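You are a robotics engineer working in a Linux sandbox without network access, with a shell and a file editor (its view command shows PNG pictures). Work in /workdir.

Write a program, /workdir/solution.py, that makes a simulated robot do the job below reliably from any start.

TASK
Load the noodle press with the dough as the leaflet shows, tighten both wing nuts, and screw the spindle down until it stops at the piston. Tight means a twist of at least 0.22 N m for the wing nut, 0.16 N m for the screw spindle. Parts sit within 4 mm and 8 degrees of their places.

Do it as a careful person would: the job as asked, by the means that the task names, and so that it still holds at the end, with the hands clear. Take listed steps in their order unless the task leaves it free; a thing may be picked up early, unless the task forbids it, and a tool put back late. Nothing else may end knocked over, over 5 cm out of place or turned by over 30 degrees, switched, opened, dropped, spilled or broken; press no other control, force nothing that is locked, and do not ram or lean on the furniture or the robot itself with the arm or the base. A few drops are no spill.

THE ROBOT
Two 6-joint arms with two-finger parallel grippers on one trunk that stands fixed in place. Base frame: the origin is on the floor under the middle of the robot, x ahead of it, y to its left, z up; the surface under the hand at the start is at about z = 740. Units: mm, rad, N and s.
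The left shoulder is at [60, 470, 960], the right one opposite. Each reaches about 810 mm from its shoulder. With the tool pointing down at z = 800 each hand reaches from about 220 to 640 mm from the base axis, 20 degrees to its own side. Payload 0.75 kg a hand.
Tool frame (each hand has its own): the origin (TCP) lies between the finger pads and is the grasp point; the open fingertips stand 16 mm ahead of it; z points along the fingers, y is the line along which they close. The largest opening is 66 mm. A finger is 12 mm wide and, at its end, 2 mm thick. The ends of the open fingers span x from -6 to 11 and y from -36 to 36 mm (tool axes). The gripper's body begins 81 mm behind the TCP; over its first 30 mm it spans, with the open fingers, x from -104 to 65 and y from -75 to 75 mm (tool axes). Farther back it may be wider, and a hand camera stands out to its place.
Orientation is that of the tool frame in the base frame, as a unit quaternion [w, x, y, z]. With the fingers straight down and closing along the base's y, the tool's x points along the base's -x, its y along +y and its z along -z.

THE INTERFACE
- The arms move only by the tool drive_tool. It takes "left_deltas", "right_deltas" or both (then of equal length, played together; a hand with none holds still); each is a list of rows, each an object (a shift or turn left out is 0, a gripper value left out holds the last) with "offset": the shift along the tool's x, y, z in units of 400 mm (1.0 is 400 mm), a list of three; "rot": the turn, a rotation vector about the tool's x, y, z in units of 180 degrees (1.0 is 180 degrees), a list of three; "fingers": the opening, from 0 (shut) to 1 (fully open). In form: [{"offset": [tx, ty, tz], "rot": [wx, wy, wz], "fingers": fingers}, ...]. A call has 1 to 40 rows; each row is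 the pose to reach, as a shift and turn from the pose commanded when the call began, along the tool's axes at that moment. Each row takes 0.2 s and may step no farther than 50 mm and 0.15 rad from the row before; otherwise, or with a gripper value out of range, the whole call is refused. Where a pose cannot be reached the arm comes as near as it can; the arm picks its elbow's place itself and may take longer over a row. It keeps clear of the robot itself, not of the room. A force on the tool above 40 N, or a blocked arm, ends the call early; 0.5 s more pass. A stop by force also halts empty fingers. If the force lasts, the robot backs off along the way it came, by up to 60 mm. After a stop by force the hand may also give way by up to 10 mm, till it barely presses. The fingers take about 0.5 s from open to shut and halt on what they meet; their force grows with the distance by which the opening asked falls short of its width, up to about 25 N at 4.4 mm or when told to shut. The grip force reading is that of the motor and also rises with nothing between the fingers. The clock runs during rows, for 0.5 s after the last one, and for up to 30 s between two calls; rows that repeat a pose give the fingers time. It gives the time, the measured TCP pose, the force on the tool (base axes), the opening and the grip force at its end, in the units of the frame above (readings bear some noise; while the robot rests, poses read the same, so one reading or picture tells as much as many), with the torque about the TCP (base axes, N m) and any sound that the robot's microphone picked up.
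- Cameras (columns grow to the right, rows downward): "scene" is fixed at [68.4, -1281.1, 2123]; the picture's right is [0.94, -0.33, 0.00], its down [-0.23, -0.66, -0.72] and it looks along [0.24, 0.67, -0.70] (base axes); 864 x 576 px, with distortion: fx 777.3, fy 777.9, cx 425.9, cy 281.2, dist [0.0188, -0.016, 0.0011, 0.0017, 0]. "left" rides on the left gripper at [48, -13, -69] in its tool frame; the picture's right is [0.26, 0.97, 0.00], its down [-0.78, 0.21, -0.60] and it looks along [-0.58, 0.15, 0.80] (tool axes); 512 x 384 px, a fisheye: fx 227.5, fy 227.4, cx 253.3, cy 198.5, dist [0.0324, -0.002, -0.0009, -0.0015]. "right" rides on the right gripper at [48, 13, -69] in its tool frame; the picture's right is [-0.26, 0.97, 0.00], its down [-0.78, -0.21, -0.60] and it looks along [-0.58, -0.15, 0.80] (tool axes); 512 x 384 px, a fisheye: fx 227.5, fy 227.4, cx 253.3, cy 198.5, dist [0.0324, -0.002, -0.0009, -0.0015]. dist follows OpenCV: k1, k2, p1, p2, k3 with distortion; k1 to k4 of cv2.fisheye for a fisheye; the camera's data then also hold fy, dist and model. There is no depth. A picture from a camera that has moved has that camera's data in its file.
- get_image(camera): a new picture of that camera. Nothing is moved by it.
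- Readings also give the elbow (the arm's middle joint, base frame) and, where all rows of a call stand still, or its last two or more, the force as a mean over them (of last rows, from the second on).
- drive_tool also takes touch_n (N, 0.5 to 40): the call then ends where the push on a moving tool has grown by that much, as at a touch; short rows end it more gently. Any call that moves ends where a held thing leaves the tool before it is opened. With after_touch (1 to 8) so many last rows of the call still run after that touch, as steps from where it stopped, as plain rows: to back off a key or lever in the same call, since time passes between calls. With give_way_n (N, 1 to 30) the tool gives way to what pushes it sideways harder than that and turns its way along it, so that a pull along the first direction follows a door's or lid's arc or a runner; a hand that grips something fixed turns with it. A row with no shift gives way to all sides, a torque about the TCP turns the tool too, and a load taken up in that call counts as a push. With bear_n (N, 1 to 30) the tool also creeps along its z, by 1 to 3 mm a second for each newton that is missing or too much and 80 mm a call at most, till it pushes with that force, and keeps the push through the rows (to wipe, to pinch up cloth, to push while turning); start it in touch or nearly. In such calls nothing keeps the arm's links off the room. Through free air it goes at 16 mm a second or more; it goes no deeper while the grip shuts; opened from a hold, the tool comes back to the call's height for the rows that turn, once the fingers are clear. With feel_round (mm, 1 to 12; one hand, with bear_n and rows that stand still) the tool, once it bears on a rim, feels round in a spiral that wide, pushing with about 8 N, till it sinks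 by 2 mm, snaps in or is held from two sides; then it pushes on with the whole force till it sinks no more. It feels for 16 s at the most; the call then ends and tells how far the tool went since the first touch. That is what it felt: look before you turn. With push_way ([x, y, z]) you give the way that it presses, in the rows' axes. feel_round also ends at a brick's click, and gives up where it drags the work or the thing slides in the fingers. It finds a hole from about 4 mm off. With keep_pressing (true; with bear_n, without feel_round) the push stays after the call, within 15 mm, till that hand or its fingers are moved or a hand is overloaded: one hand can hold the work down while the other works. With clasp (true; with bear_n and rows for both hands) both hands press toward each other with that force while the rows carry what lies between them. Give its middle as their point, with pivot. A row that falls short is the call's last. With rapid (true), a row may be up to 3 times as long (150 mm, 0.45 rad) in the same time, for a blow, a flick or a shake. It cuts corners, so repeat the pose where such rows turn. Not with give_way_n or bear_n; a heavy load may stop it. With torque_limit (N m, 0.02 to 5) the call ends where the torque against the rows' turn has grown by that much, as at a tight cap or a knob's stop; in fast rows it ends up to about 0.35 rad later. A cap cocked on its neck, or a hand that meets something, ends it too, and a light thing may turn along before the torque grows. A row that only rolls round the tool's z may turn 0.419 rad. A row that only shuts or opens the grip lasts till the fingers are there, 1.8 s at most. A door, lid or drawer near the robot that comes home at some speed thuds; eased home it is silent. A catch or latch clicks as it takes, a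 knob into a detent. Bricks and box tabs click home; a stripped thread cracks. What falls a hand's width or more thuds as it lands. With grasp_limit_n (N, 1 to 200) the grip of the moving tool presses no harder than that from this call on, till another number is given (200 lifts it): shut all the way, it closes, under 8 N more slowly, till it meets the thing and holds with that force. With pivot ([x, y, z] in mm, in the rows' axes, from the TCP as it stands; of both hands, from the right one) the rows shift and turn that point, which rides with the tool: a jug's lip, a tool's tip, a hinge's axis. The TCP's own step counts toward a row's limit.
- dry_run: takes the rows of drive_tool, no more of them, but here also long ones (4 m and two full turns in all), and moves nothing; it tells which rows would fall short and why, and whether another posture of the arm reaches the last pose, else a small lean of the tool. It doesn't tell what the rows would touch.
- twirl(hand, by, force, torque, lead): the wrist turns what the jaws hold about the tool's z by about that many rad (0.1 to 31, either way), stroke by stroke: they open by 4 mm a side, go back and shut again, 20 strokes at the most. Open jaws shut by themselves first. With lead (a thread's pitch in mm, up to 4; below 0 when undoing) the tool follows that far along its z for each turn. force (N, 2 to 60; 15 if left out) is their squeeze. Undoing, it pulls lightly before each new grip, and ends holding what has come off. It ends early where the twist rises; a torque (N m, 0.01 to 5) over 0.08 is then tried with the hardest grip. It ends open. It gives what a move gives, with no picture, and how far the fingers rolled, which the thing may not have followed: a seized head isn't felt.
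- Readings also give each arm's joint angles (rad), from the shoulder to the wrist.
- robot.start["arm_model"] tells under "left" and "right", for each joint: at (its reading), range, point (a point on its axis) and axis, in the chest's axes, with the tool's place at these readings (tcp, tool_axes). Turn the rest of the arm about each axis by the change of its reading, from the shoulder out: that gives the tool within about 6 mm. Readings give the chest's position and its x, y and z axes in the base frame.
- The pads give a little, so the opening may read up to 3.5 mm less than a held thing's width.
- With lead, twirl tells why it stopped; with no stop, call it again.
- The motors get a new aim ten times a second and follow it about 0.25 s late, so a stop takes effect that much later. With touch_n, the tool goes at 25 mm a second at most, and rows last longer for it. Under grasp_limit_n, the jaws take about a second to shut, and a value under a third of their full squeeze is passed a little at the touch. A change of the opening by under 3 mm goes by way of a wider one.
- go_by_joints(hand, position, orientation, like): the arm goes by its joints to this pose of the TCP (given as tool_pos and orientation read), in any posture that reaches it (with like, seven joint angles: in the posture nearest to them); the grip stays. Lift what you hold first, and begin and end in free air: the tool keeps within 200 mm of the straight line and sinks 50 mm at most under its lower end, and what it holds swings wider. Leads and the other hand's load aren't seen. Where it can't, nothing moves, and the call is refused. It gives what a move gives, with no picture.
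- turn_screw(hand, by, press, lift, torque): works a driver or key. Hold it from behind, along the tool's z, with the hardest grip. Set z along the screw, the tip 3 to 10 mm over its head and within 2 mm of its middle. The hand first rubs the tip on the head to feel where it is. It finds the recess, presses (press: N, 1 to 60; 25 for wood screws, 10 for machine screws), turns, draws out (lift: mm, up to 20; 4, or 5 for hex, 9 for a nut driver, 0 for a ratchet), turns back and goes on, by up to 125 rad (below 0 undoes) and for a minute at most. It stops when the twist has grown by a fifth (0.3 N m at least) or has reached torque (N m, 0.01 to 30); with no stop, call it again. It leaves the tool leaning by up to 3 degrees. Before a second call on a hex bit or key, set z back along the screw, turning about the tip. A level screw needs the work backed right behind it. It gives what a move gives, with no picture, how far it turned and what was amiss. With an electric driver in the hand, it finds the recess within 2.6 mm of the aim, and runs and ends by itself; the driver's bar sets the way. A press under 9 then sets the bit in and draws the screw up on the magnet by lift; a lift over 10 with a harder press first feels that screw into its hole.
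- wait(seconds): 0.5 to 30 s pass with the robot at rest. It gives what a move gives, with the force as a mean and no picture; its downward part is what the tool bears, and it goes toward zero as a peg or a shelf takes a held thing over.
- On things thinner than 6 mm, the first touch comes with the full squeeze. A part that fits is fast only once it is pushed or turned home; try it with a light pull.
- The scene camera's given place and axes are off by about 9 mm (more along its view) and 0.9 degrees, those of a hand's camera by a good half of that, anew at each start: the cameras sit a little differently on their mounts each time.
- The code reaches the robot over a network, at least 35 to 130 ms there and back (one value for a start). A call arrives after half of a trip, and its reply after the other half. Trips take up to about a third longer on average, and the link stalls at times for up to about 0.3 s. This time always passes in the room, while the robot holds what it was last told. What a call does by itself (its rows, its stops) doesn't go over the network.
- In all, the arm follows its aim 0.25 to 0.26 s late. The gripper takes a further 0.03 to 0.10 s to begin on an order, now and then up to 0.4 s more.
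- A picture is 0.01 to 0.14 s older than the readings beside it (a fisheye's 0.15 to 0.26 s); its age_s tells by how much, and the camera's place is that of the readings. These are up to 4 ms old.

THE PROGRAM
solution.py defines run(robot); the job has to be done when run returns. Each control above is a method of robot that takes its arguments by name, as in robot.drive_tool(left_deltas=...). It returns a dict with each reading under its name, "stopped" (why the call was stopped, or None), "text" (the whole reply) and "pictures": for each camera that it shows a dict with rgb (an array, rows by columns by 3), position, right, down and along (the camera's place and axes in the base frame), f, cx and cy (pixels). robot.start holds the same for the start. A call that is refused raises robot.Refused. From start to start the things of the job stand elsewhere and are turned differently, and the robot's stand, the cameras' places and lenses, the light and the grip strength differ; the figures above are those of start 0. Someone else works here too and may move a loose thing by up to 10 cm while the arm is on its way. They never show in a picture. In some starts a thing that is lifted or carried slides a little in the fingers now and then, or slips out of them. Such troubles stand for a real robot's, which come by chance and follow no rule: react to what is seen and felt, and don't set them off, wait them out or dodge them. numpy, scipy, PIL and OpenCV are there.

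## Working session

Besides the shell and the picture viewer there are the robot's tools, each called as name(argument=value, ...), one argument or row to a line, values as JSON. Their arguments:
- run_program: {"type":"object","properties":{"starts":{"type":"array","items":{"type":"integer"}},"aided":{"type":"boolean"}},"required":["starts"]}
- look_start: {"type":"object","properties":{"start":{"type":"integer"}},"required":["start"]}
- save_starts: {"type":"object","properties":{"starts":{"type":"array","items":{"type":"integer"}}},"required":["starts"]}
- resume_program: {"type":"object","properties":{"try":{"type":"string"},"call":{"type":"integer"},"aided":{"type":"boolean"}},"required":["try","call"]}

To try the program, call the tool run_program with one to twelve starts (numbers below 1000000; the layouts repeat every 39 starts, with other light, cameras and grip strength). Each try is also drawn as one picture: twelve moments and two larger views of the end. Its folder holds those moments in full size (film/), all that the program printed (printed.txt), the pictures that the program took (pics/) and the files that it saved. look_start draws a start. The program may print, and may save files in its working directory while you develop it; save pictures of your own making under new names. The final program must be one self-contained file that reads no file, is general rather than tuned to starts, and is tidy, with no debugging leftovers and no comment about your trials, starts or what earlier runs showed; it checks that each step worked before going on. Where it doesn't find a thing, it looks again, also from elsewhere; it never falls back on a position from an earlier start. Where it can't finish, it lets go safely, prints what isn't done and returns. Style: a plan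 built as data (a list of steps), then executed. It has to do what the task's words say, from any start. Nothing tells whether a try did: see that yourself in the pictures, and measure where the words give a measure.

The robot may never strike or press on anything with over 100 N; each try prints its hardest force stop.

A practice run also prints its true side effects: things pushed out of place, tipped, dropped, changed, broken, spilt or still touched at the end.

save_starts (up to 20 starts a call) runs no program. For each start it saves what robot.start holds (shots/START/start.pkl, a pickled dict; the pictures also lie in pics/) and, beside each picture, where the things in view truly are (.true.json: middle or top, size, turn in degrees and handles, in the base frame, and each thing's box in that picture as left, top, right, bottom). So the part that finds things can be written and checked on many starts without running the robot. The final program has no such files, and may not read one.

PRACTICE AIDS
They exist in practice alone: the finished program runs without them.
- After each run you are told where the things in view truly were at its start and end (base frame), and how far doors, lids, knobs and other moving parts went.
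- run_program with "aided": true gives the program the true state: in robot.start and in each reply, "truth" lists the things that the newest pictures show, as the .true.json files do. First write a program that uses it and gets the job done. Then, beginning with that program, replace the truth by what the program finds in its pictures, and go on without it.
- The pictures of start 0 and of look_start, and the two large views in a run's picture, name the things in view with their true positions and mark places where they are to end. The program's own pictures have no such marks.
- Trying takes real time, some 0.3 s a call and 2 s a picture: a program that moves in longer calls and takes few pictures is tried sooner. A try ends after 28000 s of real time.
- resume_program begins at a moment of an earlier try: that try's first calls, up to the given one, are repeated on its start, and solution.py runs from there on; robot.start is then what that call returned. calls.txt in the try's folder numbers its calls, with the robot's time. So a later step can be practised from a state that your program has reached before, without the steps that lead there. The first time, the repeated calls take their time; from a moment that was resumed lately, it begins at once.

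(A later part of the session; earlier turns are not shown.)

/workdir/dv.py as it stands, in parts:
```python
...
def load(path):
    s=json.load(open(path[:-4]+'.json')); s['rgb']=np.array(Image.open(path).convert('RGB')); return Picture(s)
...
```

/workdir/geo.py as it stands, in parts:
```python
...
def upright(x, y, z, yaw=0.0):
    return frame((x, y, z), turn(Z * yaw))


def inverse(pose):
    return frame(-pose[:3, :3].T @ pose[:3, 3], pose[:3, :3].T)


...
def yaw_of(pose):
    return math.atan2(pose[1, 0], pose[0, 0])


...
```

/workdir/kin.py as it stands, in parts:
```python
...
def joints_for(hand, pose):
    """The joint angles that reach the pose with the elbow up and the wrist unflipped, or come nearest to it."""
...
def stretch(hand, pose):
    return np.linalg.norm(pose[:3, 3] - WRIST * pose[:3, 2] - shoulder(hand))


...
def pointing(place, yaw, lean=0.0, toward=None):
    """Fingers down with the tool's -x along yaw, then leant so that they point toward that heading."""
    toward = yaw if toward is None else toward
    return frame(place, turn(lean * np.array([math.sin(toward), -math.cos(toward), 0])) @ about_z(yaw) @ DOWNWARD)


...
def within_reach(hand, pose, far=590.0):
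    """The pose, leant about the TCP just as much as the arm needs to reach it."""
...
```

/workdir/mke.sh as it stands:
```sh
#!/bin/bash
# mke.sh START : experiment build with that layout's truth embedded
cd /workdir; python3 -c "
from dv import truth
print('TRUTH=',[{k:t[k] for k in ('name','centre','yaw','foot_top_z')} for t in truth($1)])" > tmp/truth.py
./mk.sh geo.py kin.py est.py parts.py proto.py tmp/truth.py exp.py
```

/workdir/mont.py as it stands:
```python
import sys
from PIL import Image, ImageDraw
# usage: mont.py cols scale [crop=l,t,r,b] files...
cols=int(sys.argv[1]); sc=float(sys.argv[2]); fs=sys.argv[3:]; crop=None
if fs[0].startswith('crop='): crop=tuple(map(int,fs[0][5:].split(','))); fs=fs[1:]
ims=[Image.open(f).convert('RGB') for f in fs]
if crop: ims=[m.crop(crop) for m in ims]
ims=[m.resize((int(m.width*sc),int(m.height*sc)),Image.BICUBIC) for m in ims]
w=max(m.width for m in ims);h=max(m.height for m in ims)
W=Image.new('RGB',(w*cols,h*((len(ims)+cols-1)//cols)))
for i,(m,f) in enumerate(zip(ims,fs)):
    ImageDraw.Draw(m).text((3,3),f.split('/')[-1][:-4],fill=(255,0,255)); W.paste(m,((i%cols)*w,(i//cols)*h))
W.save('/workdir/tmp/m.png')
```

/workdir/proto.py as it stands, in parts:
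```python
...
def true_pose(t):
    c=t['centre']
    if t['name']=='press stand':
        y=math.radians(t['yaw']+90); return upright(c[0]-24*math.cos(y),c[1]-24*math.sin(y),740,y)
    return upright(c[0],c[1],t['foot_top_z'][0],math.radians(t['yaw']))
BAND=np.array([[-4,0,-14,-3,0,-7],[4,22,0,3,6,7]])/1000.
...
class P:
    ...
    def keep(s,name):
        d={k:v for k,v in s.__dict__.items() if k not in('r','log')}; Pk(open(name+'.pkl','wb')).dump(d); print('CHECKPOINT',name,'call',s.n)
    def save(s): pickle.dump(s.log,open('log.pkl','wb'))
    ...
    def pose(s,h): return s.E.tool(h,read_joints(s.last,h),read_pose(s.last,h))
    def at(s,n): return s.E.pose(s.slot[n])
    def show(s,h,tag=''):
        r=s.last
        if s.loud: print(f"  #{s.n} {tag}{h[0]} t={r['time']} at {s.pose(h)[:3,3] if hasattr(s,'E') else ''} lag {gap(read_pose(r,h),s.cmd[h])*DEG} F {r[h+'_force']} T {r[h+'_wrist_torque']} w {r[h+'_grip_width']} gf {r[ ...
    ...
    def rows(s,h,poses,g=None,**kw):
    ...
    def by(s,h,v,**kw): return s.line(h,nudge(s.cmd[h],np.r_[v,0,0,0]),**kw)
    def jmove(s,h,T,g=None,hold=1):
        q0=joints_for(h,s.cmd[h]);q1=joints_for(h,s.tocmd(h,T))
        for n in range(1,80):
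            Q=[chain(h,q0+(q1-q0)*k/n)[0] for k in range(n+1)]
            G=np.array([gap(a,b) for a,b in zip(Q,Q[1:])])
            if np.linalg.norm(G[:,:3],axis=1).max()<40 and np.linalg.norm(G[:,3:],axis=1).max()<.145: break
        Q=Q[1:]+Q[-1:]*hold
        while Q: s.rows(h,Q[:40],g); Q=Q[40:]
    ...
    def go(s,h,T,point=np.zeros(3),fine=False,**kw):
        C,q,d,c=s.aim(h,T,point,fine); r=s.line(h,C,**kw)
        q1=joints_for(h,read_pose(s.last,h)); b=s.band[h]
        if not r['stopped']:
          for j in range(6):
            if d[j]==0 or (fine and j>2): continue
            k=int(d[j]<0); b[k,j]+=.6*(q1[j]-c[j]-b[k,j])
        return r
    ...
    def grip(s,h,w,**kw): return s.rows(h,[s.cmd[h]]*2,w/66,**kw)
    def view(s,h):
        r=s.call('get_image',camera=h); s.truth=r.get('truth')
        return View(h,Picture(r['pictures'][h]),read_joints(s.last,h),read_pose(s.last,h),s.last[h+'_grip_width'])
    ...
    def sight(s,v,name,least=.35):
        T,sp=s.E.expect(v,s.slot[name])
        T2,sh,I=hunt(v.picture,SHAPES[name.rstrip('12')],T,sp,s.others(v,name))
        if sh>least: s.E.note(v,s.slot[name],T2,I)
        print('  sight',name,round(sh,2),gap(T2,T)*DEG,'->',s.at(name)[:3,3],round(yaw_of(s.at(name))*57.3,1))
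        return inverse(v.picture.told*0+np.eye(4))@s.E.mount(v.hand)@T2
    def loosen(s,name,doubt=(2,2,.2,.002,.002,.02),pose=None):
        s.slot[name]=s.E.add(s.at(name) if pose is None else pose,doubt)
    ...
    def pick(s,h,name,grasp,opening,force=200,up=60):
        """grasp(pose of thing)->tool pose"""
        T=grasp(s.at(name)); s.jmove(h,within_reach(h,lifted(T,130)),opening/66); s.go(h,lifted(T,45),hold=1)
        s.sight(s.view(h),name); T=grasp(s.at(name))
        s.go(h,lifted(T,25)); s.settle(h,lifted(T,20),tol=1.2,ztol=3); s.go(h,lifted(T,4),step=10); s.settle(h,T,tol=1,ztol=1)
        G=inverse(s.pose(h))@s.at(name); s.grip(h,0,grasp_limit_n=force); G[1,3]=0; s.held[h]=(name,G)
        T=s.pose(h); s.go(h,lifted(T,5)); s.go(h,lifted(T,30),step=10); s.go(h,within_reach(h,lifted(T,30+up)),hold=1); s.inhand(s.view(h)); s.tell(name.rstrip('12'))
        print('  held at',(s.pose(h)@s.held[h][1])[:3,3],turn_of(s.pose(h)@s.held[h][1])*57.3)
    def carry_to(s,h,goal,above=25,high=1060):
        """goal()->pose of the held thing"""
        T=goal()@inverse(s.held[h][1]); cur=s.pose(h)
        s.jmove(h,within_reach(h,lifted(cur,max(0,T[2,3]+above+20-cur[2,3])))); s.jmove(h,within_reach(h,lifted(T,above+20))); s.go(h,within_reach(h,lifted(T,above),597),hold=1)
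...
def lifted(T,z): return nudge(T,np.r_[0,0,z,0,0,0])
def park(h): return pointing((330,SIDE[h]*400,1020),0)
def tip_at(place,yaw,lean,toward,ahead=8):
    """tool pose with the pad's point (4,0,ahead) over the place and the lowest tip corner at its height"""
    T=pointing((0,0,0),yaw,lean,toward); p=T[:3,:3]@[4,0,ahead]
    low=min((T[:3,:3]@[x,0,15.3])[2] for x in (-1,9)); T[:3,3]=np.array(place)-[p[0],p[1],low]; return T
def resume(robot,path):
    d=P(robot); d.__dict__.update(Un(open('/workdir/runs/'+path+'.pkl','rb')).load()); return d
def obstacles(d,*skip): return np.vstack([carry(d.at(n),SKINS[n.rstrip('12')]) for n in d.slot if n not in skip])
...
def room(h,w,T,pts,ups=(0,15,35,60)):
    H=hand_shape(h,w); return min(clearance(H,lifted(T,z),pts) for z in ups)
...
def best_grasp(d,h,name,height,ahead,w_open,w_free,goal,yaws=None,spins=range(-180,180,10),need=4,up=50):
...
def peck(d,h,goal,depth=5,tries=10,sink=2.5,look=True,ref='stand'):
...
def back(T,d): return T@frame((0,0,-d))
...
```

```bash
cd /workdir; cat runs/023_start4/printed.txt | grep -v CHECKPOINT | cut -c1-220 | head -14; python3 - <<'E'
import sys; sys.path.insert(0,'/workdir')
from dv import *
L=pickle.load(open('runs/023_start4/log.pkl','rb'))
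for n,kw,r in L[1:40]:
    if 'right_tool_pos' in r: print(n,r['time'],r['right_tool_pos'],r['cmd']['right'][:3,3],r['right_joint angles'],r['right_grip_width'],r['right_wrist_torque'][2],(r['stopped'] or '')[:20])
E
```

```text
   text: ['stopped in row 3 (right hand): the torque grew by the amount asked; the commanded pose is now the measured one']
   TRUE wing nut [411.0, -160.0, 947.0] -21.0 tilt 0 [935.0, 959.0]
   TRUE press stand [435.0, -102.0, 844.0] -90.0 tilt 0 [740.0, 948.0]
[0.686, 0.408, 0.0, 1.361, 0.073, 1.381, -1.621]
  #204 r t=296.3 at [ 413.04 -163.93  950.21] lag [-0.3  -0.1   0.1  -0.1   0.04  0.26] F [0.5, 0.2, 0.5] T [0.23, -0.05, -0.03] w 16.8 gf 30.0  
  #205 r t=297.6 at [ 412.92 -164.01  950.21] lag [-0.4  -0.2   0.1  -0.01 -0.05  1.52] F [-2.3, -1.5, -0.3] T [0.2, -0.18, 0.33] w 16.8 gf 29.6  
-1.607
  #206 r t=298.8 at [ 412.83 -164.12  950.11] lag [-0.5  -0.3   0.   -0.06 -0.05  1.25] F [-2.1, -2.0, -1.4] T [0.25, -0.16, 0.27] w 16.8 gf 30.1  
-1.562
   TRUE wing nut [411.0, -160.0, 947.0] -24.0 tilt 0 [935.0, 959.0]
   TRUE press stand [435.0, -102.0, 844.0] -90.0 tilt 0 [740.0, 948.0]
  #208 r t=300.1 at [ 412.64 -164.23  950.01] lag [-0.7  -0.4  -0.1  -0.1  -0.05  1.24] F [-0.2, -0.5, 0.8] T [0.25, -0.14, 0.35] w 16.8 gf 29.9  
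-1.524
  #209 r t=301.3 at [ 412.45 -164.34  950.  ] lag [-0.9  -0.5  -0.1  -0.18  0.1   1.33] F [-3.6, -3.2, -1.0] T [0.27, -0.19, 0.28] w 16.8 gf 29.9  
drive_tool 226.9 [409.3, -158.0, 959.0] [ 409.05 -159.76  958.07] [0.695, 0.408, 0.0, 1.344, 0.082, 1.395, -2.377] 17.8 0.01 
drive_tool 229.1 [411.7, -158.4, 958.5] [ 409.05 -159.76  958.07] [0.691, 0.408, 0.0, 1.344, 0.08, 1.386, 0.749] 17.8 0.1 
drive_tool 230.1 [411.2, -159.1, 958.4] [ 409.05 -159.76  958.07] [0.691, 0.408, 0.0, 1.344, 0.079, 1.389, 0.756] 51.6 0.07 
drive_tool 232.3 [410.5, -159.6, 957.5] [ 409.05 -159.76  958.07] [0.691, 0.408, 0.0, 1.347, 0.079, 1.391, -2.367] 51.6 -0.09 
drive_tool 234.9 [411.0, -158.5, 957.2] [ 409.05 -159.76  957.45] [0.691, 0.408, 0.0, 1.349, 0.08, 1.384, -2.375] 17.7 0.0 
drive_tool 237.1 [410.0, -158.5, 956.6] [ 409.05 -159.76  957.45] [0.693, 0.408, 0.0, 1.349, 0.082, 1.388, 0.752] 17.7 0.08 
drive_tool 238.1 [410.1, -158.9, 956.5] [ 409.05 -159.76  957.45] [0.693, 0.408, 0.0, 1.349, 0.082, 1.388, 0.757] 52.7 -0.01 
drive_tool 240.4 [410.2, -160.5, 956.8] [ 409.05 -159.76  957.45] [0.693, 0.408, 0.0, 1.349, 0.075, 1.391, -2.368] 52.7 -0.05 
drive_tool 242.8 [410.4, -158.4, 956.5] [ 409.05 -159.76  956.82] [0.693, 0.408, 0.0, 1.349, 0.082, 1.384, -2.375] 17.8 -0.04 
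drive_tool 245.0 [410.0, -158.4, 956.2] [ 409.05 -159.76  956.82] [0.693, 0.41, 0.0, 1.349, 0.082, 1.386, 0.749] 17.7 0.05 
drive_tool 246.0 [410.0, -158.9, 956.1] [ 409.05 -159.76  956.82] [0.691, 0.41, 0.0, 1.349, 0.082, 1.388, 0.754] 51.7 0.04 
drive_tool 248.2 [409.3, -160.3, 955.0] [ 409.05 -159.76  956.82] [0.691, 0.41, 0.0, 1.353, 0.08, 1.389, -2.367] 51.7 -0.06 
drive_tool 250.7 [409.9, -158.9, 955.1] [ 409.05 -159.76  956.2 ] [0.693, 0.41, 0.0, 1.353, 0.08, 1.382, -2.377] 17.7 -0.08 
drive_tool 252.9 [410.8, -158.8, 954.7] [ 409.05 -159.76  956.2 ] [0.693, 0.41, 0.0, 1.353, 0.079, 1.381, 0.749] 17.7 0.11 
drive_tool 253.9 [410.4, -159.1, 954.6] [ 409.05 -159.76  956.2 ] [0.693, 0.41, 0.0, 1.353, 0.079, 1.382, 0.756] 51.3 0.07 
drive_tool 256.1 [409.9, -159.3, 954.7] [ 409.05 -159.76  956.2 ] [0.693, 0.41, 0.0, 1.353, 0.08, 1.384, -2.365] 51.3 -0.08 
drive_tool 258.5 [410.0, -158.8, 954.6] [ 409.05 -159.76  955.57] [0.693, 0.41, 0.0, 1.353, 0.08, 1.382, -2.374] 17.6 0.03 
drive_tool 260.7 [410.6, -158.6, 954.2] [ 409.05 -159.76  955.57] [0.693, 0.412, 0.0, 1.353, 0.08, 1.381, 0.745] 17.6 0.1 
drive_tool 262.0 [410.1, -159.4, 954.3] [ 409.05 -159.76  955.57] [0.693, 0.412, 0.0, 1.353, 0.08, 1.384, 0.752] 51.6 0.04 
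drive_tool 264.2 [409.8, -160.3, 953.9] [ 409.05 -159.76  955.57] [0.693, 0.412, 0.0, 1.354, 0.077, 1.386, -2.365] 51.6 -0.07 
drive_tool 266.6 [410.3, -159.0, 954.1] [ 409.05 -159.76  954.95] [0.693, 0.412, 0.0, 1.354, 0.08, 1.381, -2.377] 17.6 -0.01 
drive_tool 268.8 [410.2, -159.0, 953.7] [ 409.05 -159.76  954.95] [0.693, 0.412, 0.0, 1.354, 0.08, 1.381, 0.75] 17.5 0.07 
drive_tool 269.8 [409.7, -159.5, 953.5] [ 409.05 -159.76  954.95] [0.693, 0.412, 0.0, 1.354, 0.08, 1.384, 0.756] 51.4 0.06 
drive_tool 272.0 [417.2, -166.9, 953.6] [ 409.05 -159.76  954.95] [0.672, 0.412, 0.0, 1.354, 0.073, 1.379, -2.368] 51.4 -0.04 
drive_tool 274.4 [411.2, -159.8, 953.6] [ 409.05 -159.76  954.32] [0.689, 0.412, 0.0, 1.354, 0.082, 1.377, -2.379] 17.7 0.03 
drive_tool 278.4 [408.2, -159.3, 953.4] [ 409.05 -159.76  954.32] [0.693, 0.412, 0.0, 1.356, 0.084, 1.388, 0.754] 17.7 0.15 
drive_tool 279.4 [410.0, -158.6, 953.3] [ 409.05 -159.76  954.32] [0.691, 0.41, 0.0, 1.356, 0.084, 1.377, 0.757] 51.2 0.04 
drive_tool 281.7 [420.5, -169.0, 953.5] [ 409.05 -159.76  954.32] [0.668, 0.412, 0.0, 1.356, 0.065, 1.374, -2.367] 51.6 -0.26 
drive_tool 284.1 [411.8, -159.8, 953.5] [ 409.05 -159.76  953.7 ] [0.691, 0.41, 0.0, 1.356, 0.075, 1.375, -2.375] 17.3 0.02 
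drive_tool 287.5 [405.8, -159.5, 953.4] [ 409.05 -159.76  953.7 ] [0.695, 0.408, 0.0, 1.36, 0.086, 1.391, 0.747] 17.3 0.16 
drive_tool 288.5 [409.0, -160.3, 953.5] [ 409.05 -159.76  953.7 ] [0.693, 0.408, 0.0, 1.36, 0.079, 1.382, 0.754] 51.8 0.1 
drive_tool 290.8 [410.4, -160.6, 953.5] [ 409.05 -159.76  953.7 ] [0.691, 0.408, 0.0, 1.36, 0.079, 1.377, -2.368] 51.8 -0.05 
drive_tool 293.6 [410.6, -159.9, 953.6] [ 409.05 -159.76  953.07] [0.691, 0.408, 0.0, 1.36, 0.08, 1.375, -2.379] 17.7 -0.02 
drive_tool 294.9 [412.0, -163.6, 953.4] [ 409.05 -159.76  953.07] [0.686, 0.408, 0.0, 1.361, 0.073, 1.381, -1.621] 17.1 -0.13 stopped in row 3 (ri
drive_tool 296.3 [411.7, -163.7, 953.5] [ 412.  -163.6  953.4] [0.686, 0.407, 0.0, 1.361, 0.072, 1.381, -1.625] 16.8 -0.03 
drive_tool 297.6 [411.6, -163.8, 953.5] [ 412.  -163.6  953.4] [0.686, 0.408, 0.0, 1.361, 0.072, 1.381, -1.607] 16.8 0.33 
drive_tool 298.8 [411.5, -163.9, 953.4] [ 412.  -163.6  953.4] [0.686, 0.408, 0.0, 1.361, 0.072, 1.382, -1.562] 16.8 0.27 
```

```bash
cd /workdir
cat > exp.py <<'E'
def nuts(d):
    for t in d.truth:
        if t['name'] in('wing nut','press stand','screw spindle') and t['centre'][2]>800: print('   TRUE',t['name'],t['centre'],t['yaw'],'tilt',t['tilt'],t['foot_top_z'])
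def roll(T,a): return T@upright(0,0,0,a)
def run(robot):
    d=resume(robot,'023_start4/tight')
    try:
        h='right'; d.loud=False
        d.grip(h,26); d.by(h,Z*12); d.by(h,-Z*6); d.show(h); d.rows(h,[d.cmd[h]]*3,0,grasp_limit_n=200)
        for k in range(14):
            d.rows(h,[roll(d.cmd[h],.04*j) for j in (1,2,3,3,3)]); d.view(h); print(d.last['right_joint angles'][-1],d.last['right_wrist_torque'][2],d.last[h+'_grip_width'],[(t['yaw'],t['centre']) for t in d.truth if t['name'] in('wing nut','press stand') and t['centre'][2]>800]); 
        d.grip(h,50); d.by(h,Z*40); d.jmove(h,park(h)); d.loosen('stand',(4,4,.2,.002,.002,.1),true_pose([t for t in d.truth if t['name']=='press stand'][0])); d.slot.pop('nut2'); d.loosen('bar',pose=d.at('stand')@upright(0,0,181,R(90))); d.keep('stripped')
    finally: d.save()
E
./mke.sh 4
```

```text
(no output)
```

resume_program(
  try="023_start4",
  call=222,
  aided=true,
)

```text
start 4: the program ran to its end; ended at 345 s after 35 calls; force stops 0; side effects: none; picture: runs/024_start4/film.png
truly, at the start (base frame, mm): noodle disc middle [559.0, 244.0, 782.0], turned 63.0 degrees; press barrel middle [441.0, 329.0, 775.0], turned -95.0 degrees; rice dough roll middle [290.0, -57.0, 762.0], turned 172.0 degrees; piston middle [316.0, -261.0, 762.0], turned 74.0 degrees; bridge bar middle [461.0, -400.0, 750.0], turned 159.0 degrees; wing nut middle [515.0, -182.0, 752.0], turned -90.0 degrees; wing nut middle [362.0, -321.0, 752.0], turned 179.0 degrees; screw spindle middle [531.0, 190.0, 786.0], turned -27.0 degrees; press stand middle [444.0, -30.0, 844.0], turned -90.0 degrees; steel saucer middle [320.0, 290.0, 745.0], turned 90.0 degrees; parts block middle [545.0, 217.0, 760.0],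 turned -117.0 degrees; leaflet middle [673.0, -211.0, 873.0], turned -85.0 degrees
truly, at the end (base frame, mm): press barrel middle [441.0, 329.0, 775.0], turned -95.0 degrees; rice dough roll middle [290.0, -57.0, 762.0], turned 172.0 degrees; piston middle [316.0, -261.0, 762.0], turned 74.0 degrees; bridge bar middle [457.0, -126.0, 931.0], turned -157.0 degrees; wing nut middle [502.0, -239.0, 752.0], turned -24.0 degrees; wing nut middle [403.0, -151.0, 947.0], turned -124.0 degrees; screw spindle middle [531.0, 190.0, 786.0], turned -27.0 degrees; steel saucer middle [320.0, 290.0, 745.0], turned 90.0 degrees; press stand middle [466.0, -150.0, 844.0], turned -156.0 degrees; parts block middle [545.0, 217.0, 760.0], turned -117.0 degrees; leaflet middle [673.0, -211.0, 873.0], turned -85.0 degrees
-1.051 0.62 18.7 [(-45.0, [412.0, -160.0, 947.0]), (-90.0, [436.0, -102.0, 844.0])]
-0.935 0.7 19.6 [(-46.0, [412.0, -160.0, 947.0]), (-90.0, [436.0, -102.0, 844.0])]
-0.827 1.09 20.5 [(-48.0, [412.0, -160.0, 947.0]), (-90.0, [436.0, -102.0, 844.0])]
-0.696 0.74 18.1 [(-61.0, [412.0, -163.0, 947.0]), (-102.0, [448.0, -112.0, 844.0])]
-0.588 1.07 19.0 [(-62.0, [411.0, -163.0, 947.0]), (-103.0, [448.0, -112.0, 844.0])]
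-0.463 0.91 19.2 [(-68.0, [408.0, -159.0, 947.0]), (-108.0, [449.0, -111.0, 844.0])]
-0.346 1.04 19.2 [(-75.0, [406.0, -156.0, 947.0]), (-113.0, [451.0, -113.0, 844.0])]
-0.227 0.91 19.2 [(-81.0, [405.0, -155.0, 947.0]), (-118.0, [453.0, -114.0, 844.0])]
-0.103 1.08 19.3 [(-88.0, [404.0, -152.0, 947.0]), (-124.0, [456.0, -117.0, 844.0])]
0.021 0.96 17.9 [(-97.0, [404.0, -155.0, 947.0]), (-133.0, [461.0, -129.0, 844.0])]
0.134 0.98 18.2 [(-103.0, [404.0, -153.0, 947.0]), (-138.0, [463.0, -132.0, 844.0])]
0.257 0.9 17.9 [(-110.0, [403.0, -152.0, 947.0]), (-144.0, [465.0, -138.0, 844.0])]
0.377 1.0 18.0 [(-117.0, [403.0, -151.0, 947.0]), (-151.0, [466.0, -144.0, 844.0])]
0.496 1.07 18.0 [(-124.0, [403.0, -150.0, 947.0]), (-157.0, [466.0, -150.0, 844.0])]
CHECKPOINT stripped call 257
```

```bash
cd /workdir; cat > exp.py <<'E'
def nuts(d):
    for t in d.truth:
        if t['name'] in('press stand','screw spindle','parts block'): print('   TRUE',t['name'],t['centre'],t['yaw'],'tilt',t['tilt'],t['foot_top_z'])
def roll(T,a): return T@upright(0,0,0,a)
def run(robot):
    d=resume(robot,'023_start4/tight')
    try:
        h='right'; d.loud=False
        d.grip(h,26); d.by(h,Z*40); d.jmove(h,park(h)); d.loosen('stand',(2,2,.2,.002,.002,.03)); d.slot.pop('nut2')
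        h='left'
        g,b=best_grasp(d,h,'spindle',70,5,40,30,lifted(d.at('stand'),190),yaws=[0,180],need=3,up=30)
        d.pick(h,'spindle',g,40,up=40); G=d.held[h][1]; d.keep('spindle_held'); print(d.last[h+'_grip_width']); nuts(d)
        spins=[R(a) for a in range(-180,180,5)]
        a=min(spins,key=lambda a:stretch(h,d.at('stand')@upright(0,0,200,a)@inverse(G)))
        goal=lambda: d.at('stand')@upright(0,0,201,a)
        d.carry_to(h,goal,30); d.go(h,lifted(goal()@inverse(G),20),step=15,hold=1); d.keep('spindle_over')
        peck(d,h,goal,depth=5,sink=2.5,tries=6); d.view(h); nuts(d); d.loud=True
        for k in range(4): d.by(h,-Z*3); print((d.pose(h)@d.held[h][1])[:3,3]); d.view(h); nuts(d)
        d.keep('spindle_in'); d.grip(h,36); d.view(h); nuts(d)
        T=d.pose(h); d.go(h,back(T,30),step=10); d.view(h); nuts(d); d.jmove(h,within_reach(h,lifted(back(T,80),30)));  d.jmove(h,park(h)); d.held.pop(h); d.keep('spindle_free')
    finally: d.save()
E
./mke.sh 4
```

```text
(no output)
```

resume_program(
  try="023_start4",
  call=222,
  aided=true,
)

```text
start 4: the program crashed; ended at 317 s after 3 calls; force stops 0; side effects: none; picture: runs/025_start4/film.png
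truly, at the start (base frame, mm): noodle disc middle [559.0, 244.0, 782.0], turned 63.0 degrees; press barrel middle [441.0, 329.0, 775.0], turned -95.0 degrees; rice dough roll middle [290.0, -57.0, 762.0], turned 172.0 degrees; piston middle [316.0, -261.0, 762.0], turned 74.0 degrees; bridge bar middle [461.0, -400.0, 750.0], turned 159.0 degrees; wing nut middle [515.0, -182.0, 752.0], turned -90.0 degrees; wing nut middle [362.0, -321.0, 752.0], turned 179.0 degrees; screw spindle middle [531.0, 190.0, 786.0], turned -27.0 degrees; press stand middle [444.0, -30.0, 844.0], turned -90.0 degrees; steel saucer middle [320.0, 290.0, 745.0], turned 90.0 degrees; parts block middle [545.0, 217.0, 760.0], turned -117.0 degrees; leaflet middle [673.0, -211.0, 873.0], turned -85.0 degrees
truly, at the end (base frame, mm): press barrel middle [441.0, 329.0, 775.0], turned -95.0 degrees; rice dough roll middle [290.0, -57.0, 762.0], turned 172.0 degrees; piston middle [316.0, -261.0, 762.0], turned 74.0 degrees; bridge bar middle [410.0, -101.0, 931.0], turned -90.0 degrees; wing nut middle [515.0, -182.0, 752.0], turned -90.0 degrees; wing nut middle [411.0, -160.0, 947.0], turned -46.0 degrees; screw spindle middle [531.0, 190.0, 786.0], turned -27.0 degrees; steel saucer middle [320.0, 290.0, 745.0], turned 90.0 degrees; press stand middle [435.0, -102.0, 844.0], turned -90.0 degrees; parts block middle [545.0, 217.0, 760.0], turned -117.0 degrees; leaflet middle [673.0, -211.0, 873.0], turned -85.0 degrees
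Traceback (most recent call last):
  File "solution.py", line 932, in run
    g,b=best_grasp(d,h,'spindle',70,5,40,30,lifted(d.at('stand'),190),yaws=[0,180],need=3,up=30)
    ^^^
TypeError: cannot unpack non-iterable NoneType object
```

```bash
cd /workdir; cat runs/025_start4/printed.txt | cut -c1-220 | head -24; python3 mont.py 3 1 $(ls runs/025_start4/pics/*left.png | sed -n '1p;2p;3p;5p;10p;11p')
```

```text
Traceback (most recent call last):
  File "solution.py", line 932, in run
    g,b=best_grasp(d,h,'spindle',70,5,40,30,lifted(d.at('stand'),190),yaws=[0,180],need=3,up=30)
    ^^^
TypeError: cannot unpack non-iterable NoneType objectls: cannot access 'runs/025_start4/pics/*left.png': No such file or directory
Traceback (most recent call last):
  File "/workdir/mont.py", line 5, in <module>
    if fs[0].startswith('crop='): crop=tuple(map(int,fs[0][5:].split(','))); fs=fs[1:]
       ~~^^^
IndexError: list index out of range
```

View /workdir/tmp/m.png

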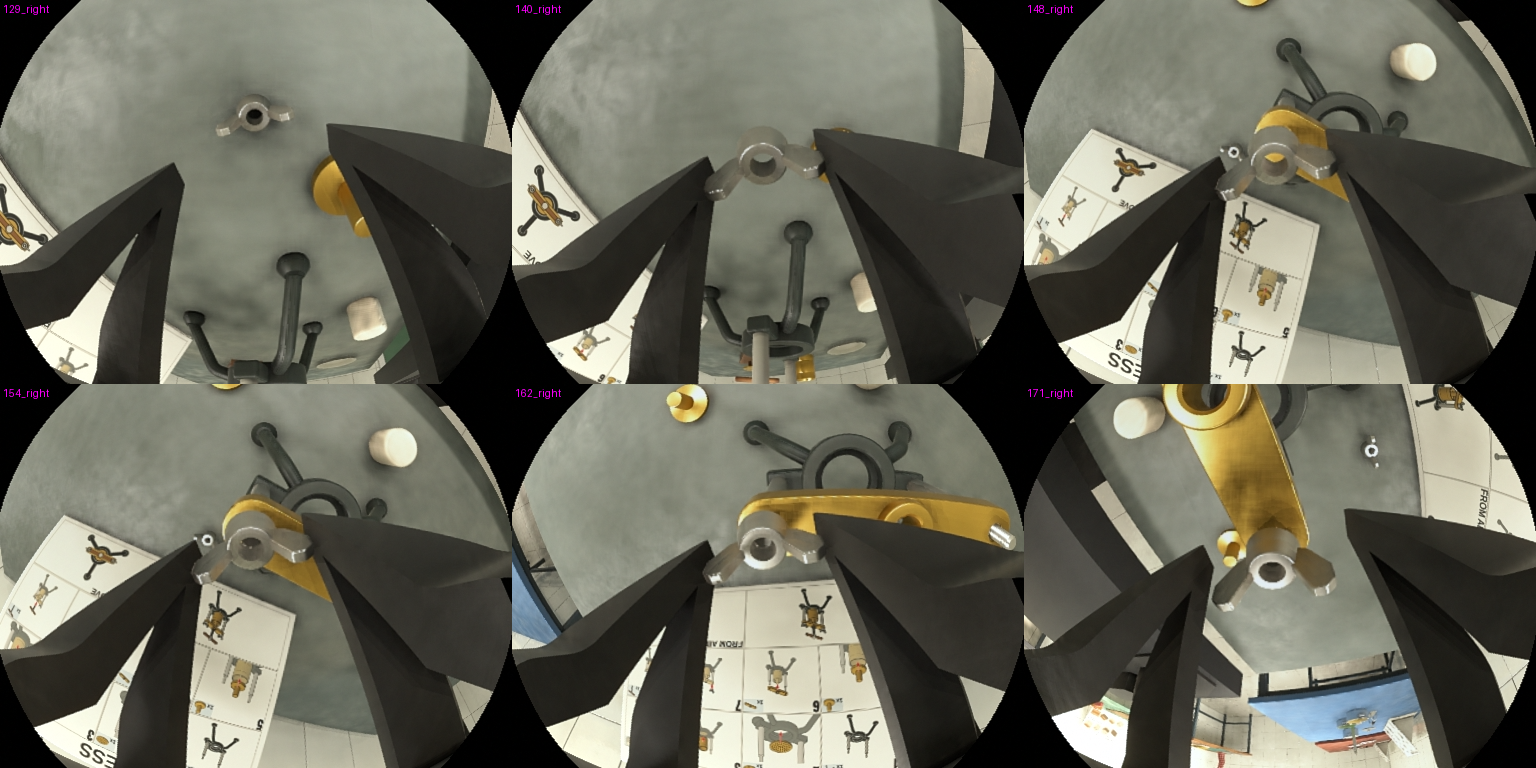

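```bash
cd /workdir; python3 - <<'E'
s=open('exp.py').read()
s=s.replace("g,b=best_grasp(d,h,'spindle',70,5,40,30,lifted(d.at('stand'),190),yaws=[0,180],need=3,up=30)","g=lambda O:tip_at(O[:3,3]+Z*68,yaw_of(O),R(38),yaw_of(O),3); print(stretch(h,g(d.at('spindle'))),joints_for(h,g(d.at('spindle'))),room(h,40,g(d.at('spindle')),obstacles(d,'spindle')))")
open('exp.py','w').write(s)
E
./mke.sh 4
```

```text
(no output)
```

resume_program(
  try="023_start4",
  call=222,
  aided=true,
)

```text
start 4: the program ran to its end; ended at 363 s after 46 calls; force stops 0; side effects: none; picture: runs/026_start4/film.png
truly, at the start (base frame, mm): noodle disc middle [559.0, 244.0, 782.0], turned 63.0 degrees; press barrel middle [441.0, 329.0, 775.0], turned -95.0 degrees; rice dough roll middle [290.0, -57.0, 762.0], turned 172.0 degrees; piston middle [316.0, -261.0, 762.0], turned 74.0 degrees; bridge bar middle [461.0, -400.0, 750.0], turned 159.0 degrees; wing nut middle [515.0, -182.0, 752.0], turned -90.0 degrees; wing nut middle [362.0, -321.0, 752.0], turned 179.0 degrees; screw spindle middle [531.0, 190.0, 786.0], turned -27.0 degrees; press stand middle [444.0, -30.0, 844.0], turned -90.0 degrees; steel saucer middle [320.0, 290.0, 745.0], turned 90.0 degrees; parts block middle [545.0, 217.0, 760.0], turned -117.0 degrees; leaflet middle [673.0, -211.0, 873.0], turned -85.0 degrees
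truly, at the end (base frame, mm): press barrel middle [441.0, 329.0, 775.0], turned -95.0 degrees; rice dough roll middle [290.0, -57.0, 762.0], turned 172.0 degrees; piston middle [316.0, -261.0, 762.0], turned 74.0 degrees; bridge bar middle [410.0, -101.0, 931.0], turned -90.0 degrees; wing nut middle [515.0, -182.0, 752.0], turned -90.0 degrees; wing nut middle [410.0, -160.0, 947.0], turned -46.0 degrees; screw spindle middle [410.0, -101.0, 974.0], turned -59.0 degrees; steel saucer middle [320.0, 290.0, 745.0], turned 90.0 degrees; press stand middle [435.0, -102.0, 844.0], turned -90.0 degrees; parts block middle [544.0, 217.0, 760.0], turned -118.0 degrees; leaflet middle [673.0, -211.0, 873.0], turned -85.0 degrees
 -102.19  928.41]
   TRUE screw spindle [410.0, -101.0, 974.0] -59.0 tilt 0 [928.0, 1019.0]
   TRUE press stand [435.0, -102.0, 844.0] -90.0 tilt 0 [740.0, 948.0]
   TRUE parts block [544.0, 217.0, 760.0] -118.0 tilt 0 [740.0, 780.0]
  #257 l t=351.9 at [ 408.69 -103.77 1011.91] lag [  2.9    0.42 -10.29   0.86   0.45   0.22] F [9.2, -12.9, 3.8] T [0.08, 0.09, -0.06] w 17.8 gf 29.9  
[ 408.97 -102.58  928.31]
   TRUE screw spindle [410.0, -101.0, 974.0] -59.0 tilt 0 [928.0, 1019.0]
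   TRUE press stand [435.0, -102.0, 844.0] -90.0 tilt 0 [740.0, 948.0]
   TRUE parts block [544.0, 217.0, 760.0] -118.0 tilt 0 [740.0, 780.0]
  #259 l t=352.9 at [ 408.76 -103.77 1011.92] lag [ 3.    0.42 -7.29  0.64  0.28  0.18] F [8.8, -11.2, 4.8] T [0.13, 0.09, -0.07] w 17.8 gf 30.2  
[ 409.29 -102.91  928.31]
   TRUE screw spindle [410.0, -101.0, 974.0] -59.0 tilt 0 [928.0, 1019.0]
   TRUE press stand [435.0, -102.0, 844.0] -90.0 tilt 0 [740.0, 948.0]
   TRUE parts block [544.0, 217.0, 760.0] -118.0 tilt 0 [740.0, 780.0]
  #261 l t=353.8 at [ 408.72 -103.68 1011.92] lag [ 3.    0.52 -4.29  0.42  0.11  0.13] F [7.9, -10.8, 4.6] T [0.14, 0.11, -0.05] w 17.8 gf 30.4  
[ 409.49 -103.14  928.31]
   TRUE screw spindle [410.0, -101.0, 974.0] -59.0 tilt 0 [928.0, 1019.0]
   TRUE press stand [435.0, -102.0, 844.0] -90.0 tilt 0 [740.0, 948.0]
   TRUE parts block [544.0, 217.0, 760.0] -118.0 tilt 0 [740.0, 780.0]
CHECKPOINT spindle_in call 262
  #263 l t=356.1 at [ 408.64 -103.27 1011.88] lag [ 2.9   0.92 -4.29  0.59  0.19  0.2 ] F [-3.6, 6.0, -2.3] T [-0.12, 0.02, -0.01] w 35.7 gf 0.2  
   TRUE screw spindle [410.0, -101.0, 974.0] -59.0 tilt 0 [928.0, 1019.0]
   TRUE press stand [435.0, -102.0, 844.0] -90.0 tilt 0 [740.0, 948.0]
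   TRUE parts block [544.0, 217.0, 760.0] -118.0 tilt 0 [740.0, 780.0]
  #265 l t=357.6 at [ 398.67  -89.44 1034.89] lag [  2.58  -1.31 -11.25   0.96   0.75  -0.07] F [6.9, -11.4, 2.7] T [-0.03, 0.0, 0.03] w 35.7 gf 0.1  
   TRUE screw spindle [410.0, -101.0, 974.0] -59.0 tilt 0 [928.0, 1019.0]
   TRUE press stand [435.0, -102.0, 844.0] -90.0 tilt 0 [740.0, 948.0]
   TRUE parts block [544.0, 217.0, 760.0] -118.0 tilt 0 [740.0, 780.0]
  #267 l t=358.9 at [ 383.58  -63.18 1090.3 ] lag [  1.04  -1.51 -14.69   1.57   0.79  -0.36] F [0.0, 0.2, -3.9] T [-0.13, -0.03, -0.02] w 35.7 gf 0.0  
  #268 l t=362.6 at [ 331.43  398.43 1018.56] lag [ 1.52 -1.57 -1.35 -1.13  0.12 -0.63] F [5.4, -1.0, 1.2] T [-0.05, -0.1, -0.04] w 35.7 gf 0.0  
CHECKPOINT spindle_free call 268
```

```bash
cd /workdir; cat runs/026_start4/printed.txt | cut -c1-220 | head -24; python3 mont.py 3 1 $(ls runs/026_start4/pics/*left.png | sed -n '1p;2p;3p;5p;10p;11p')
```

```text
427.0777016025533 [ 0.55  0.54  1.77 -0.3   0.17  0.37] 19.78854328354367
  sight spindle 0.64 [ 1.79  2.49 -0.25  0.27 -0.19  0.06] -> [531.24 190.38 740.24] -27.2
  settle 2.4/-3.8/1.0 1.5/0.1/0.4 1.2/0.5/0.4
  settle 0.3/-3.3/0.2 0.2/-2.3/0.4 0.4/-2.0/0.3 0.4/-1.6/0.4 2.1/0.5/0.6 0.3/-0.5/0.4
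  inhand spindle 0.57 [-2.56  0.14 -1.12  0.57 -0.33 -0.66]
   TRUE screw spindle [530.0, 193.0, 856.0] -28.0 tilt 1 [809.0, 902.0]
  held at [531.22 191.45 812.62] [ -0.73  -0.1  -27.04]
CHECKPOINT spindle_held call 242
17.8
   TRUE screw spindle [530.0, 193.0, 856.0] -28.0 tilt 1 [809.0, 902.0]
   TRUE parts block [544.0, 217.0, 760.0] -118.0 tilt 0 [740.0, 780.0]
   TRUE press stand [435.0, -102.0, 844.0] -90.0 tilt 0 [740.0, 948.0]
CHECKPOINT spindle_over call 246
   rehearse [-1.45 -0.56 -3.73  0.06  0.08 -0.44]
  inhand spindle 0.51 [ 0.18 -0.25 -0.16  0.13 -0.03 -0.17]
  sight stand 0.58 [-4.88 -0.2  -0.39 -0.05 -0.48 -0.1 ] -> [ 408.51 -101.95  740.07] 0.8
   rehearse [ 2.5   0.85  7.9  -0.57 -0.19  0.15]
  inhand spindle 0.51 [ 0.21 -0.13 -0.23  0.13 -0.02 -0.  ]
  sight stand 0.49 [-0.42  0.04 -0.57  0.1   0.06 -0.07] -> [ 408.45 -101.97  740.08] 0.8
   rehearse [ 2.79  1.36  6.48 -0.28 -0.58  0.26]
   peck [0 0] [ 0.27  1.22 -6.05  0.55  0.31  0.13] z -11.1 [9.0, -12.1, 2.4]
   TRUE screw spindle [410.0, -101.0, 975.0] -59.0 tilt 1 [929.0, 1022.0]
   TRUE press stand [435.0, -102.0, 844.0] -90.0 tilt 0 [740.0, 948.0]
   TRUE parts block [544.0, 217.0, 760.0] -118.0 tilt 0 [740.0, 780.0]
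```

View /workdir/tmp/m.png

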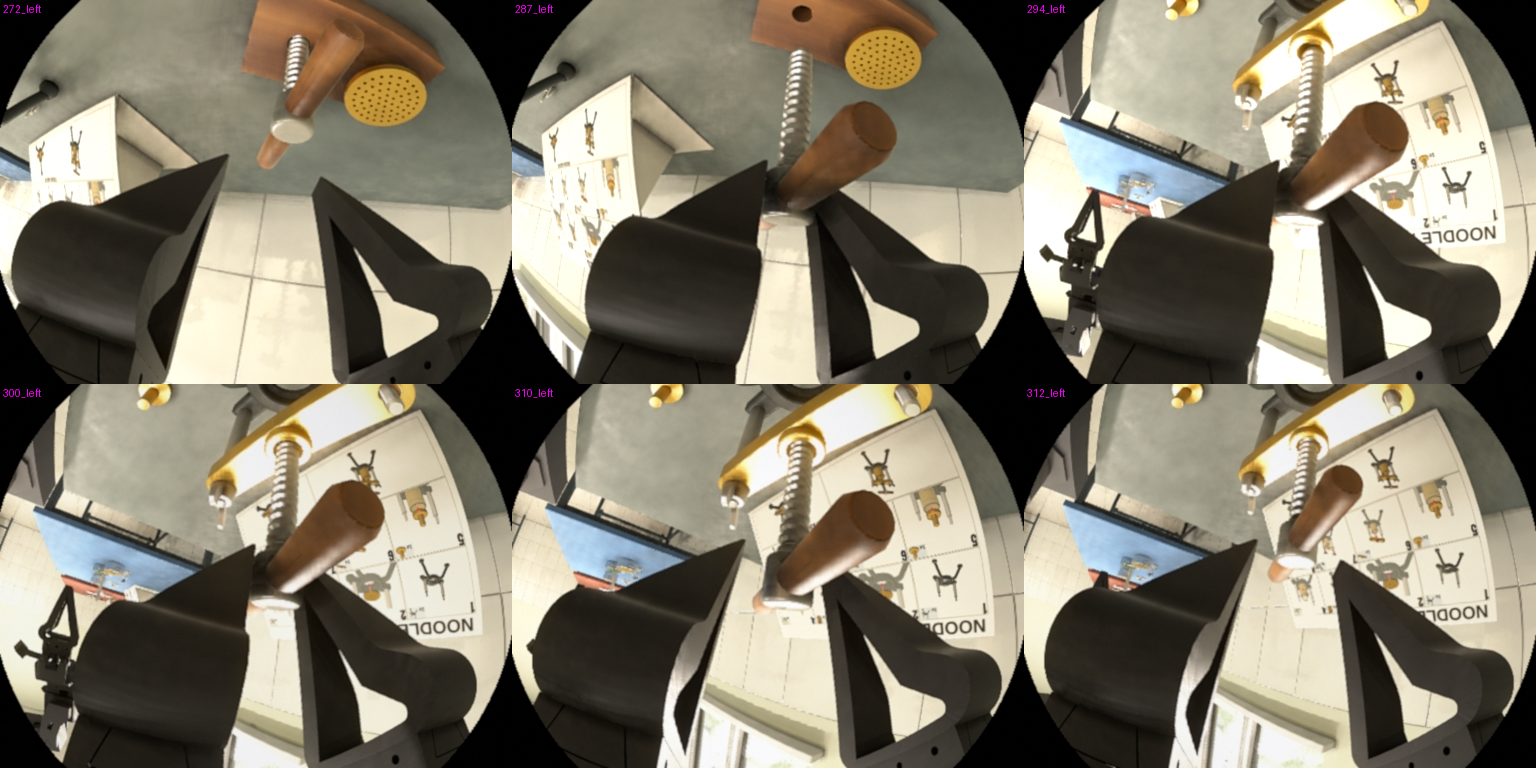

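```bash
cd /workdir; cat > exp.py <<'E'
def nuts(d):
    for t in d.truth:
        if t['name'] in('screw spindle','press stand'): print('   TRUE',t['name'],t['centre'],t['yaw'],'tilt',t['tilt'],t['foot_top_z'])
def roll(T,a): return T@upright(0,0,0,a)
def run(robot):
    d=resume(robot,'026_start4/spindle_free')
    try:
        h='right'; d.loud=False; d.band[h]=BAND.copy()
        d.loosen('spindle',(1,1,1,.01,.01,.05),d.at('stand')@upright(0,0,188,R(-60)))
        T=pointing(d.at('spindle')[:3,3]+Z*(72+15.3),R(121)); print(joints_for(h,T),stretch(h,lifted(T,30)))
        d.jmove(h,within_reach(h,lifted(T,60)),44/66); d.go(h,lifted(T,30),hold=1); v=d.view(h); d.sight(v,'stand'); d.sight(v,'spindle')
        T=pointing(d.at('spindle')[:3,3]+Z*(72+15.3),R(121)); d.go(h,T,step=10,hold=1); d.show(h); d.loud=True; d.keep('at')
        for k in range(6):
            d.rows(h,[d.cmd[h]]*2,0,grasp_limit_n=15); C=d.cmd[h]
            d.rows(h,[roll(C,math.pi*j/8) for j in range(1,9)]); d.view(h); nuts(d)
            d.loud=False; d.grip(h,44); d.go(h,lifted(roll(T,math.pi),26)); d.show(h); C=d.cmd[h]; d.rows(h,[roll(C,-math.pi*j/8) for j in range(1,9)]); d.loud=True; d.go(h,T,step=10)
    finally: d.save()
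E
./mke.sh 4
```

```text
(no output)
```

resume_program(
  try="026_start4",
  call=268,
  aided=true,
)

```text
start 4: the program ran to its end; ended at 429 s after 46 calls; force stops 0; side effects: none; picture: runs/027_start4/film.png
truly, at the start (base frame, mm): noodle disc middle [559.0, 244.0, 782.0], turned 63.0 degrees; press barrel middle [441.0, 329.0, 775.0], turned -95.0 degrees; rice dough roll middle [290.0, -57.0, 762.0], turned 172.0 degrees; piston middle [316.0, -261.0, 762.0], turned 74.0 degrees; bridge bar middle [461.0, -400.0, 750.0], turned 159.0 degrees; wing nut middle [515.0, -182.0, 752.0], turned -90.0 degrees; wing nut middle [362.0, -321.0, 752.0], turned 179.0 degrees; screw spindle middle [531.0, 190.0, 786.0], turned -27.0 degrees; press stand middle [444.0, -30.0, 844.0], turned -90.0 degrees; steel saucer middle [320.0, 290.0, 745.0], turned 90.0 degrees; parts block middle [545.0, 217.0, 760.0], turned -117.0 degrees; leaflet middle [673.0, -211.0, 873.0], turned -85.0 degrees
truly, at the end (base frame, mm): noodle disc middle [558.0, 243.0, 782.0], turned 62.0 degrees; press barrel middle [441.0, 329.0, 775.0], turned -95.0 degrees; rice dough roll middle [290.0, -57.0, 762.0], turned 172.0 degrees; piston middle [316.0, -261.0, 762.0], turned 74.0 degrees; bridge bar middle [410.0, -101.0, 931.0], turned -90.0 degrees; wing nut middle [515.0, -182.0, 752.0], turned -90.0 degrees; wing nut middle [410.0, -160.0, 947.0], turned -46.0 degrees; screw spindle middle [410.0, -101.0, 969.0], turned -44.0 degrees; press stand middle [435.0, -102.0, 844.0], turned -90.0 degrees; steel saucer middle [320.0, 290.0, 745.0], turned 90.0 degrees; leaflet middle [673.0, -211.0, 873.0], turned -85.0 degrees; parts block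 middle [544.0, 217.0, 760.0], turned -118.0 degrees
t 0 [740.0, 948.0]
  #286 r t=389.1 at [ 408.41 -102.04 1016.03] lag [ 0.93  0.23 -6.55 -0.75  0.41 -0.21] F [7.7, 8.1, 2.6] T [-0.04, -0.01, -0.07] w 44.1 gf 0.1  
  #287 r t=391.3 at [ 408.53 -102.16 1015.75] lag [ 1.03  0.13 -6.85 -0.55  0.29  0.04] F [7.4, 6.6, 0.3] T [-0.13, -0.05, -0.14] w 18.0 gf 15.2  
  #288 r t=393.6 at [ 407.62 -100.97 1015.27] lag [ 0.13  1.33 -7.25 -0.42  0.19  1.21] F [2.3, 4.0, -0.3] T [0.12, -0.13, 0.09] w 18.0 gf 14.8  
   TRUE screw spindle [410.0, -101.0, 971.0] 126.0 tilt 0 [926.0, 1017.0]
   TRUE press stand [435.0, -102.0, 844.0] -90.0 tilt 0 [740.0, 948.0]
  #293 r t=399.3 at [ 408.32 -101.56 1015.43] lag [ 0.54  0.52 -6.54 -0.87  0.34  0.01] F [7.7, 8.2, 3.0] T [-0.1, 0.0, -0.06] w 44.2 gf 0.1  
  #294 r t=401.5 at [ 407.92 -101.66 1015.23] lag [ 0.14  0.42 -6.74 -0.5   0.26  0.35] F [5.6, 5.7, -0.8] T [-0.03, -0.11, -0.11] w 18.3 gf 14.7  
  #295 r t=403.8 at [ 408.02 -101.87 1014.8 ] lag [ 0.24  0.22 -7.14 -0.49  0.23  1.28] F [-0.6, -1.4, -2.3] T [0.13, -0.07, 0.1] w 18.2 gf 13.5  
   TRUE screw spindle [410.0, -101.0, 970.0] -50.0 tilt 0 [925.0, 1016.0]
   TRUE press stand [435.0, -102.0, 844.0] -90.0 tilt 0 [740.0, 948.0]
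  #300 r t=409.4 at [ 409.09 -100.75 1014.59] lag [ 1.22  1.2  -7.03 -0.56  0.43  0.06] F [7.5, 8.3, 2.7] T [-0.07, -0.03, -0.06] w 44.1 gf 0.1  
  #301 r t=411.6 at [ 408.2  -101.35 1014.32] lag [ 0.32  0.6  -7.33 -0.61  0.33  0.31] F [6.5, 7.2, 1.4] T [-0.03, 0.09, 0.01] w 18.2 gf 13.9  
  #302 r t=413.8 at [ 407.87 -101.42 1014.01] lag [ 0.02  0.5  -7.63 -0.7   0.36  0.98] F [-6.8, -5.7, -6.0] T [0.19, -0.13, 0.09] w 17.8 gf 13.4  
   TRUE screw spindle [410.0, -101.0, 970.0] 135.0 tilt 0 [924.0, 1015.0]
   TRUE press stand [435.0, -102.0, 844.0] -90.0 tilt 0 [740.0, 948.0]
  #307 r t=419.5 at [ 408.6  -101.46 1014.21] lag [-0.02  1.88 -7.67 -0.69  0.34  0.37] F [7.6, 7.7, 2.1] T [-0.05, -0.01, -0.06] w 43.9 gf 0.1  
  #308 r t=421.7 at [ 408.22 -101.77 1014.61] lag [-0.42  1.58 -7.27 -0.59  0.29  0.31] F [4.9, 6.2, 0.9] T [-0.01, -0.02, -0.03] w 17.9 gf 15.0  
  #309 r t=424.0 at [ 407.8  -101.47 1014.27] lag [-0.82  1.88 -7.57 -0.51  0.34  1.65] F [-0.3, 0.5, -1.2] T [0.09, -0.06, 0.09] w 17.9 gf 15.2  
   TRUE screw spindle [410.0, -101.0, 969.0] -44.0 tilt 0 [923.0, 1014.0]
   TRUE press stand [435.0, -102.0, 844.0] -90.0 tilt 0 [740.0, 948.0]
  #314 r t=429.3 at [ 409.48 -101.16 1015.65] lag [ 0.59  2.46 -6.64 -0.8   0.53  0.25] F [7.8, 8.4, 2.0] T [-0.05, -0.02, -0.1] w 44.0 gf 0.0
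```

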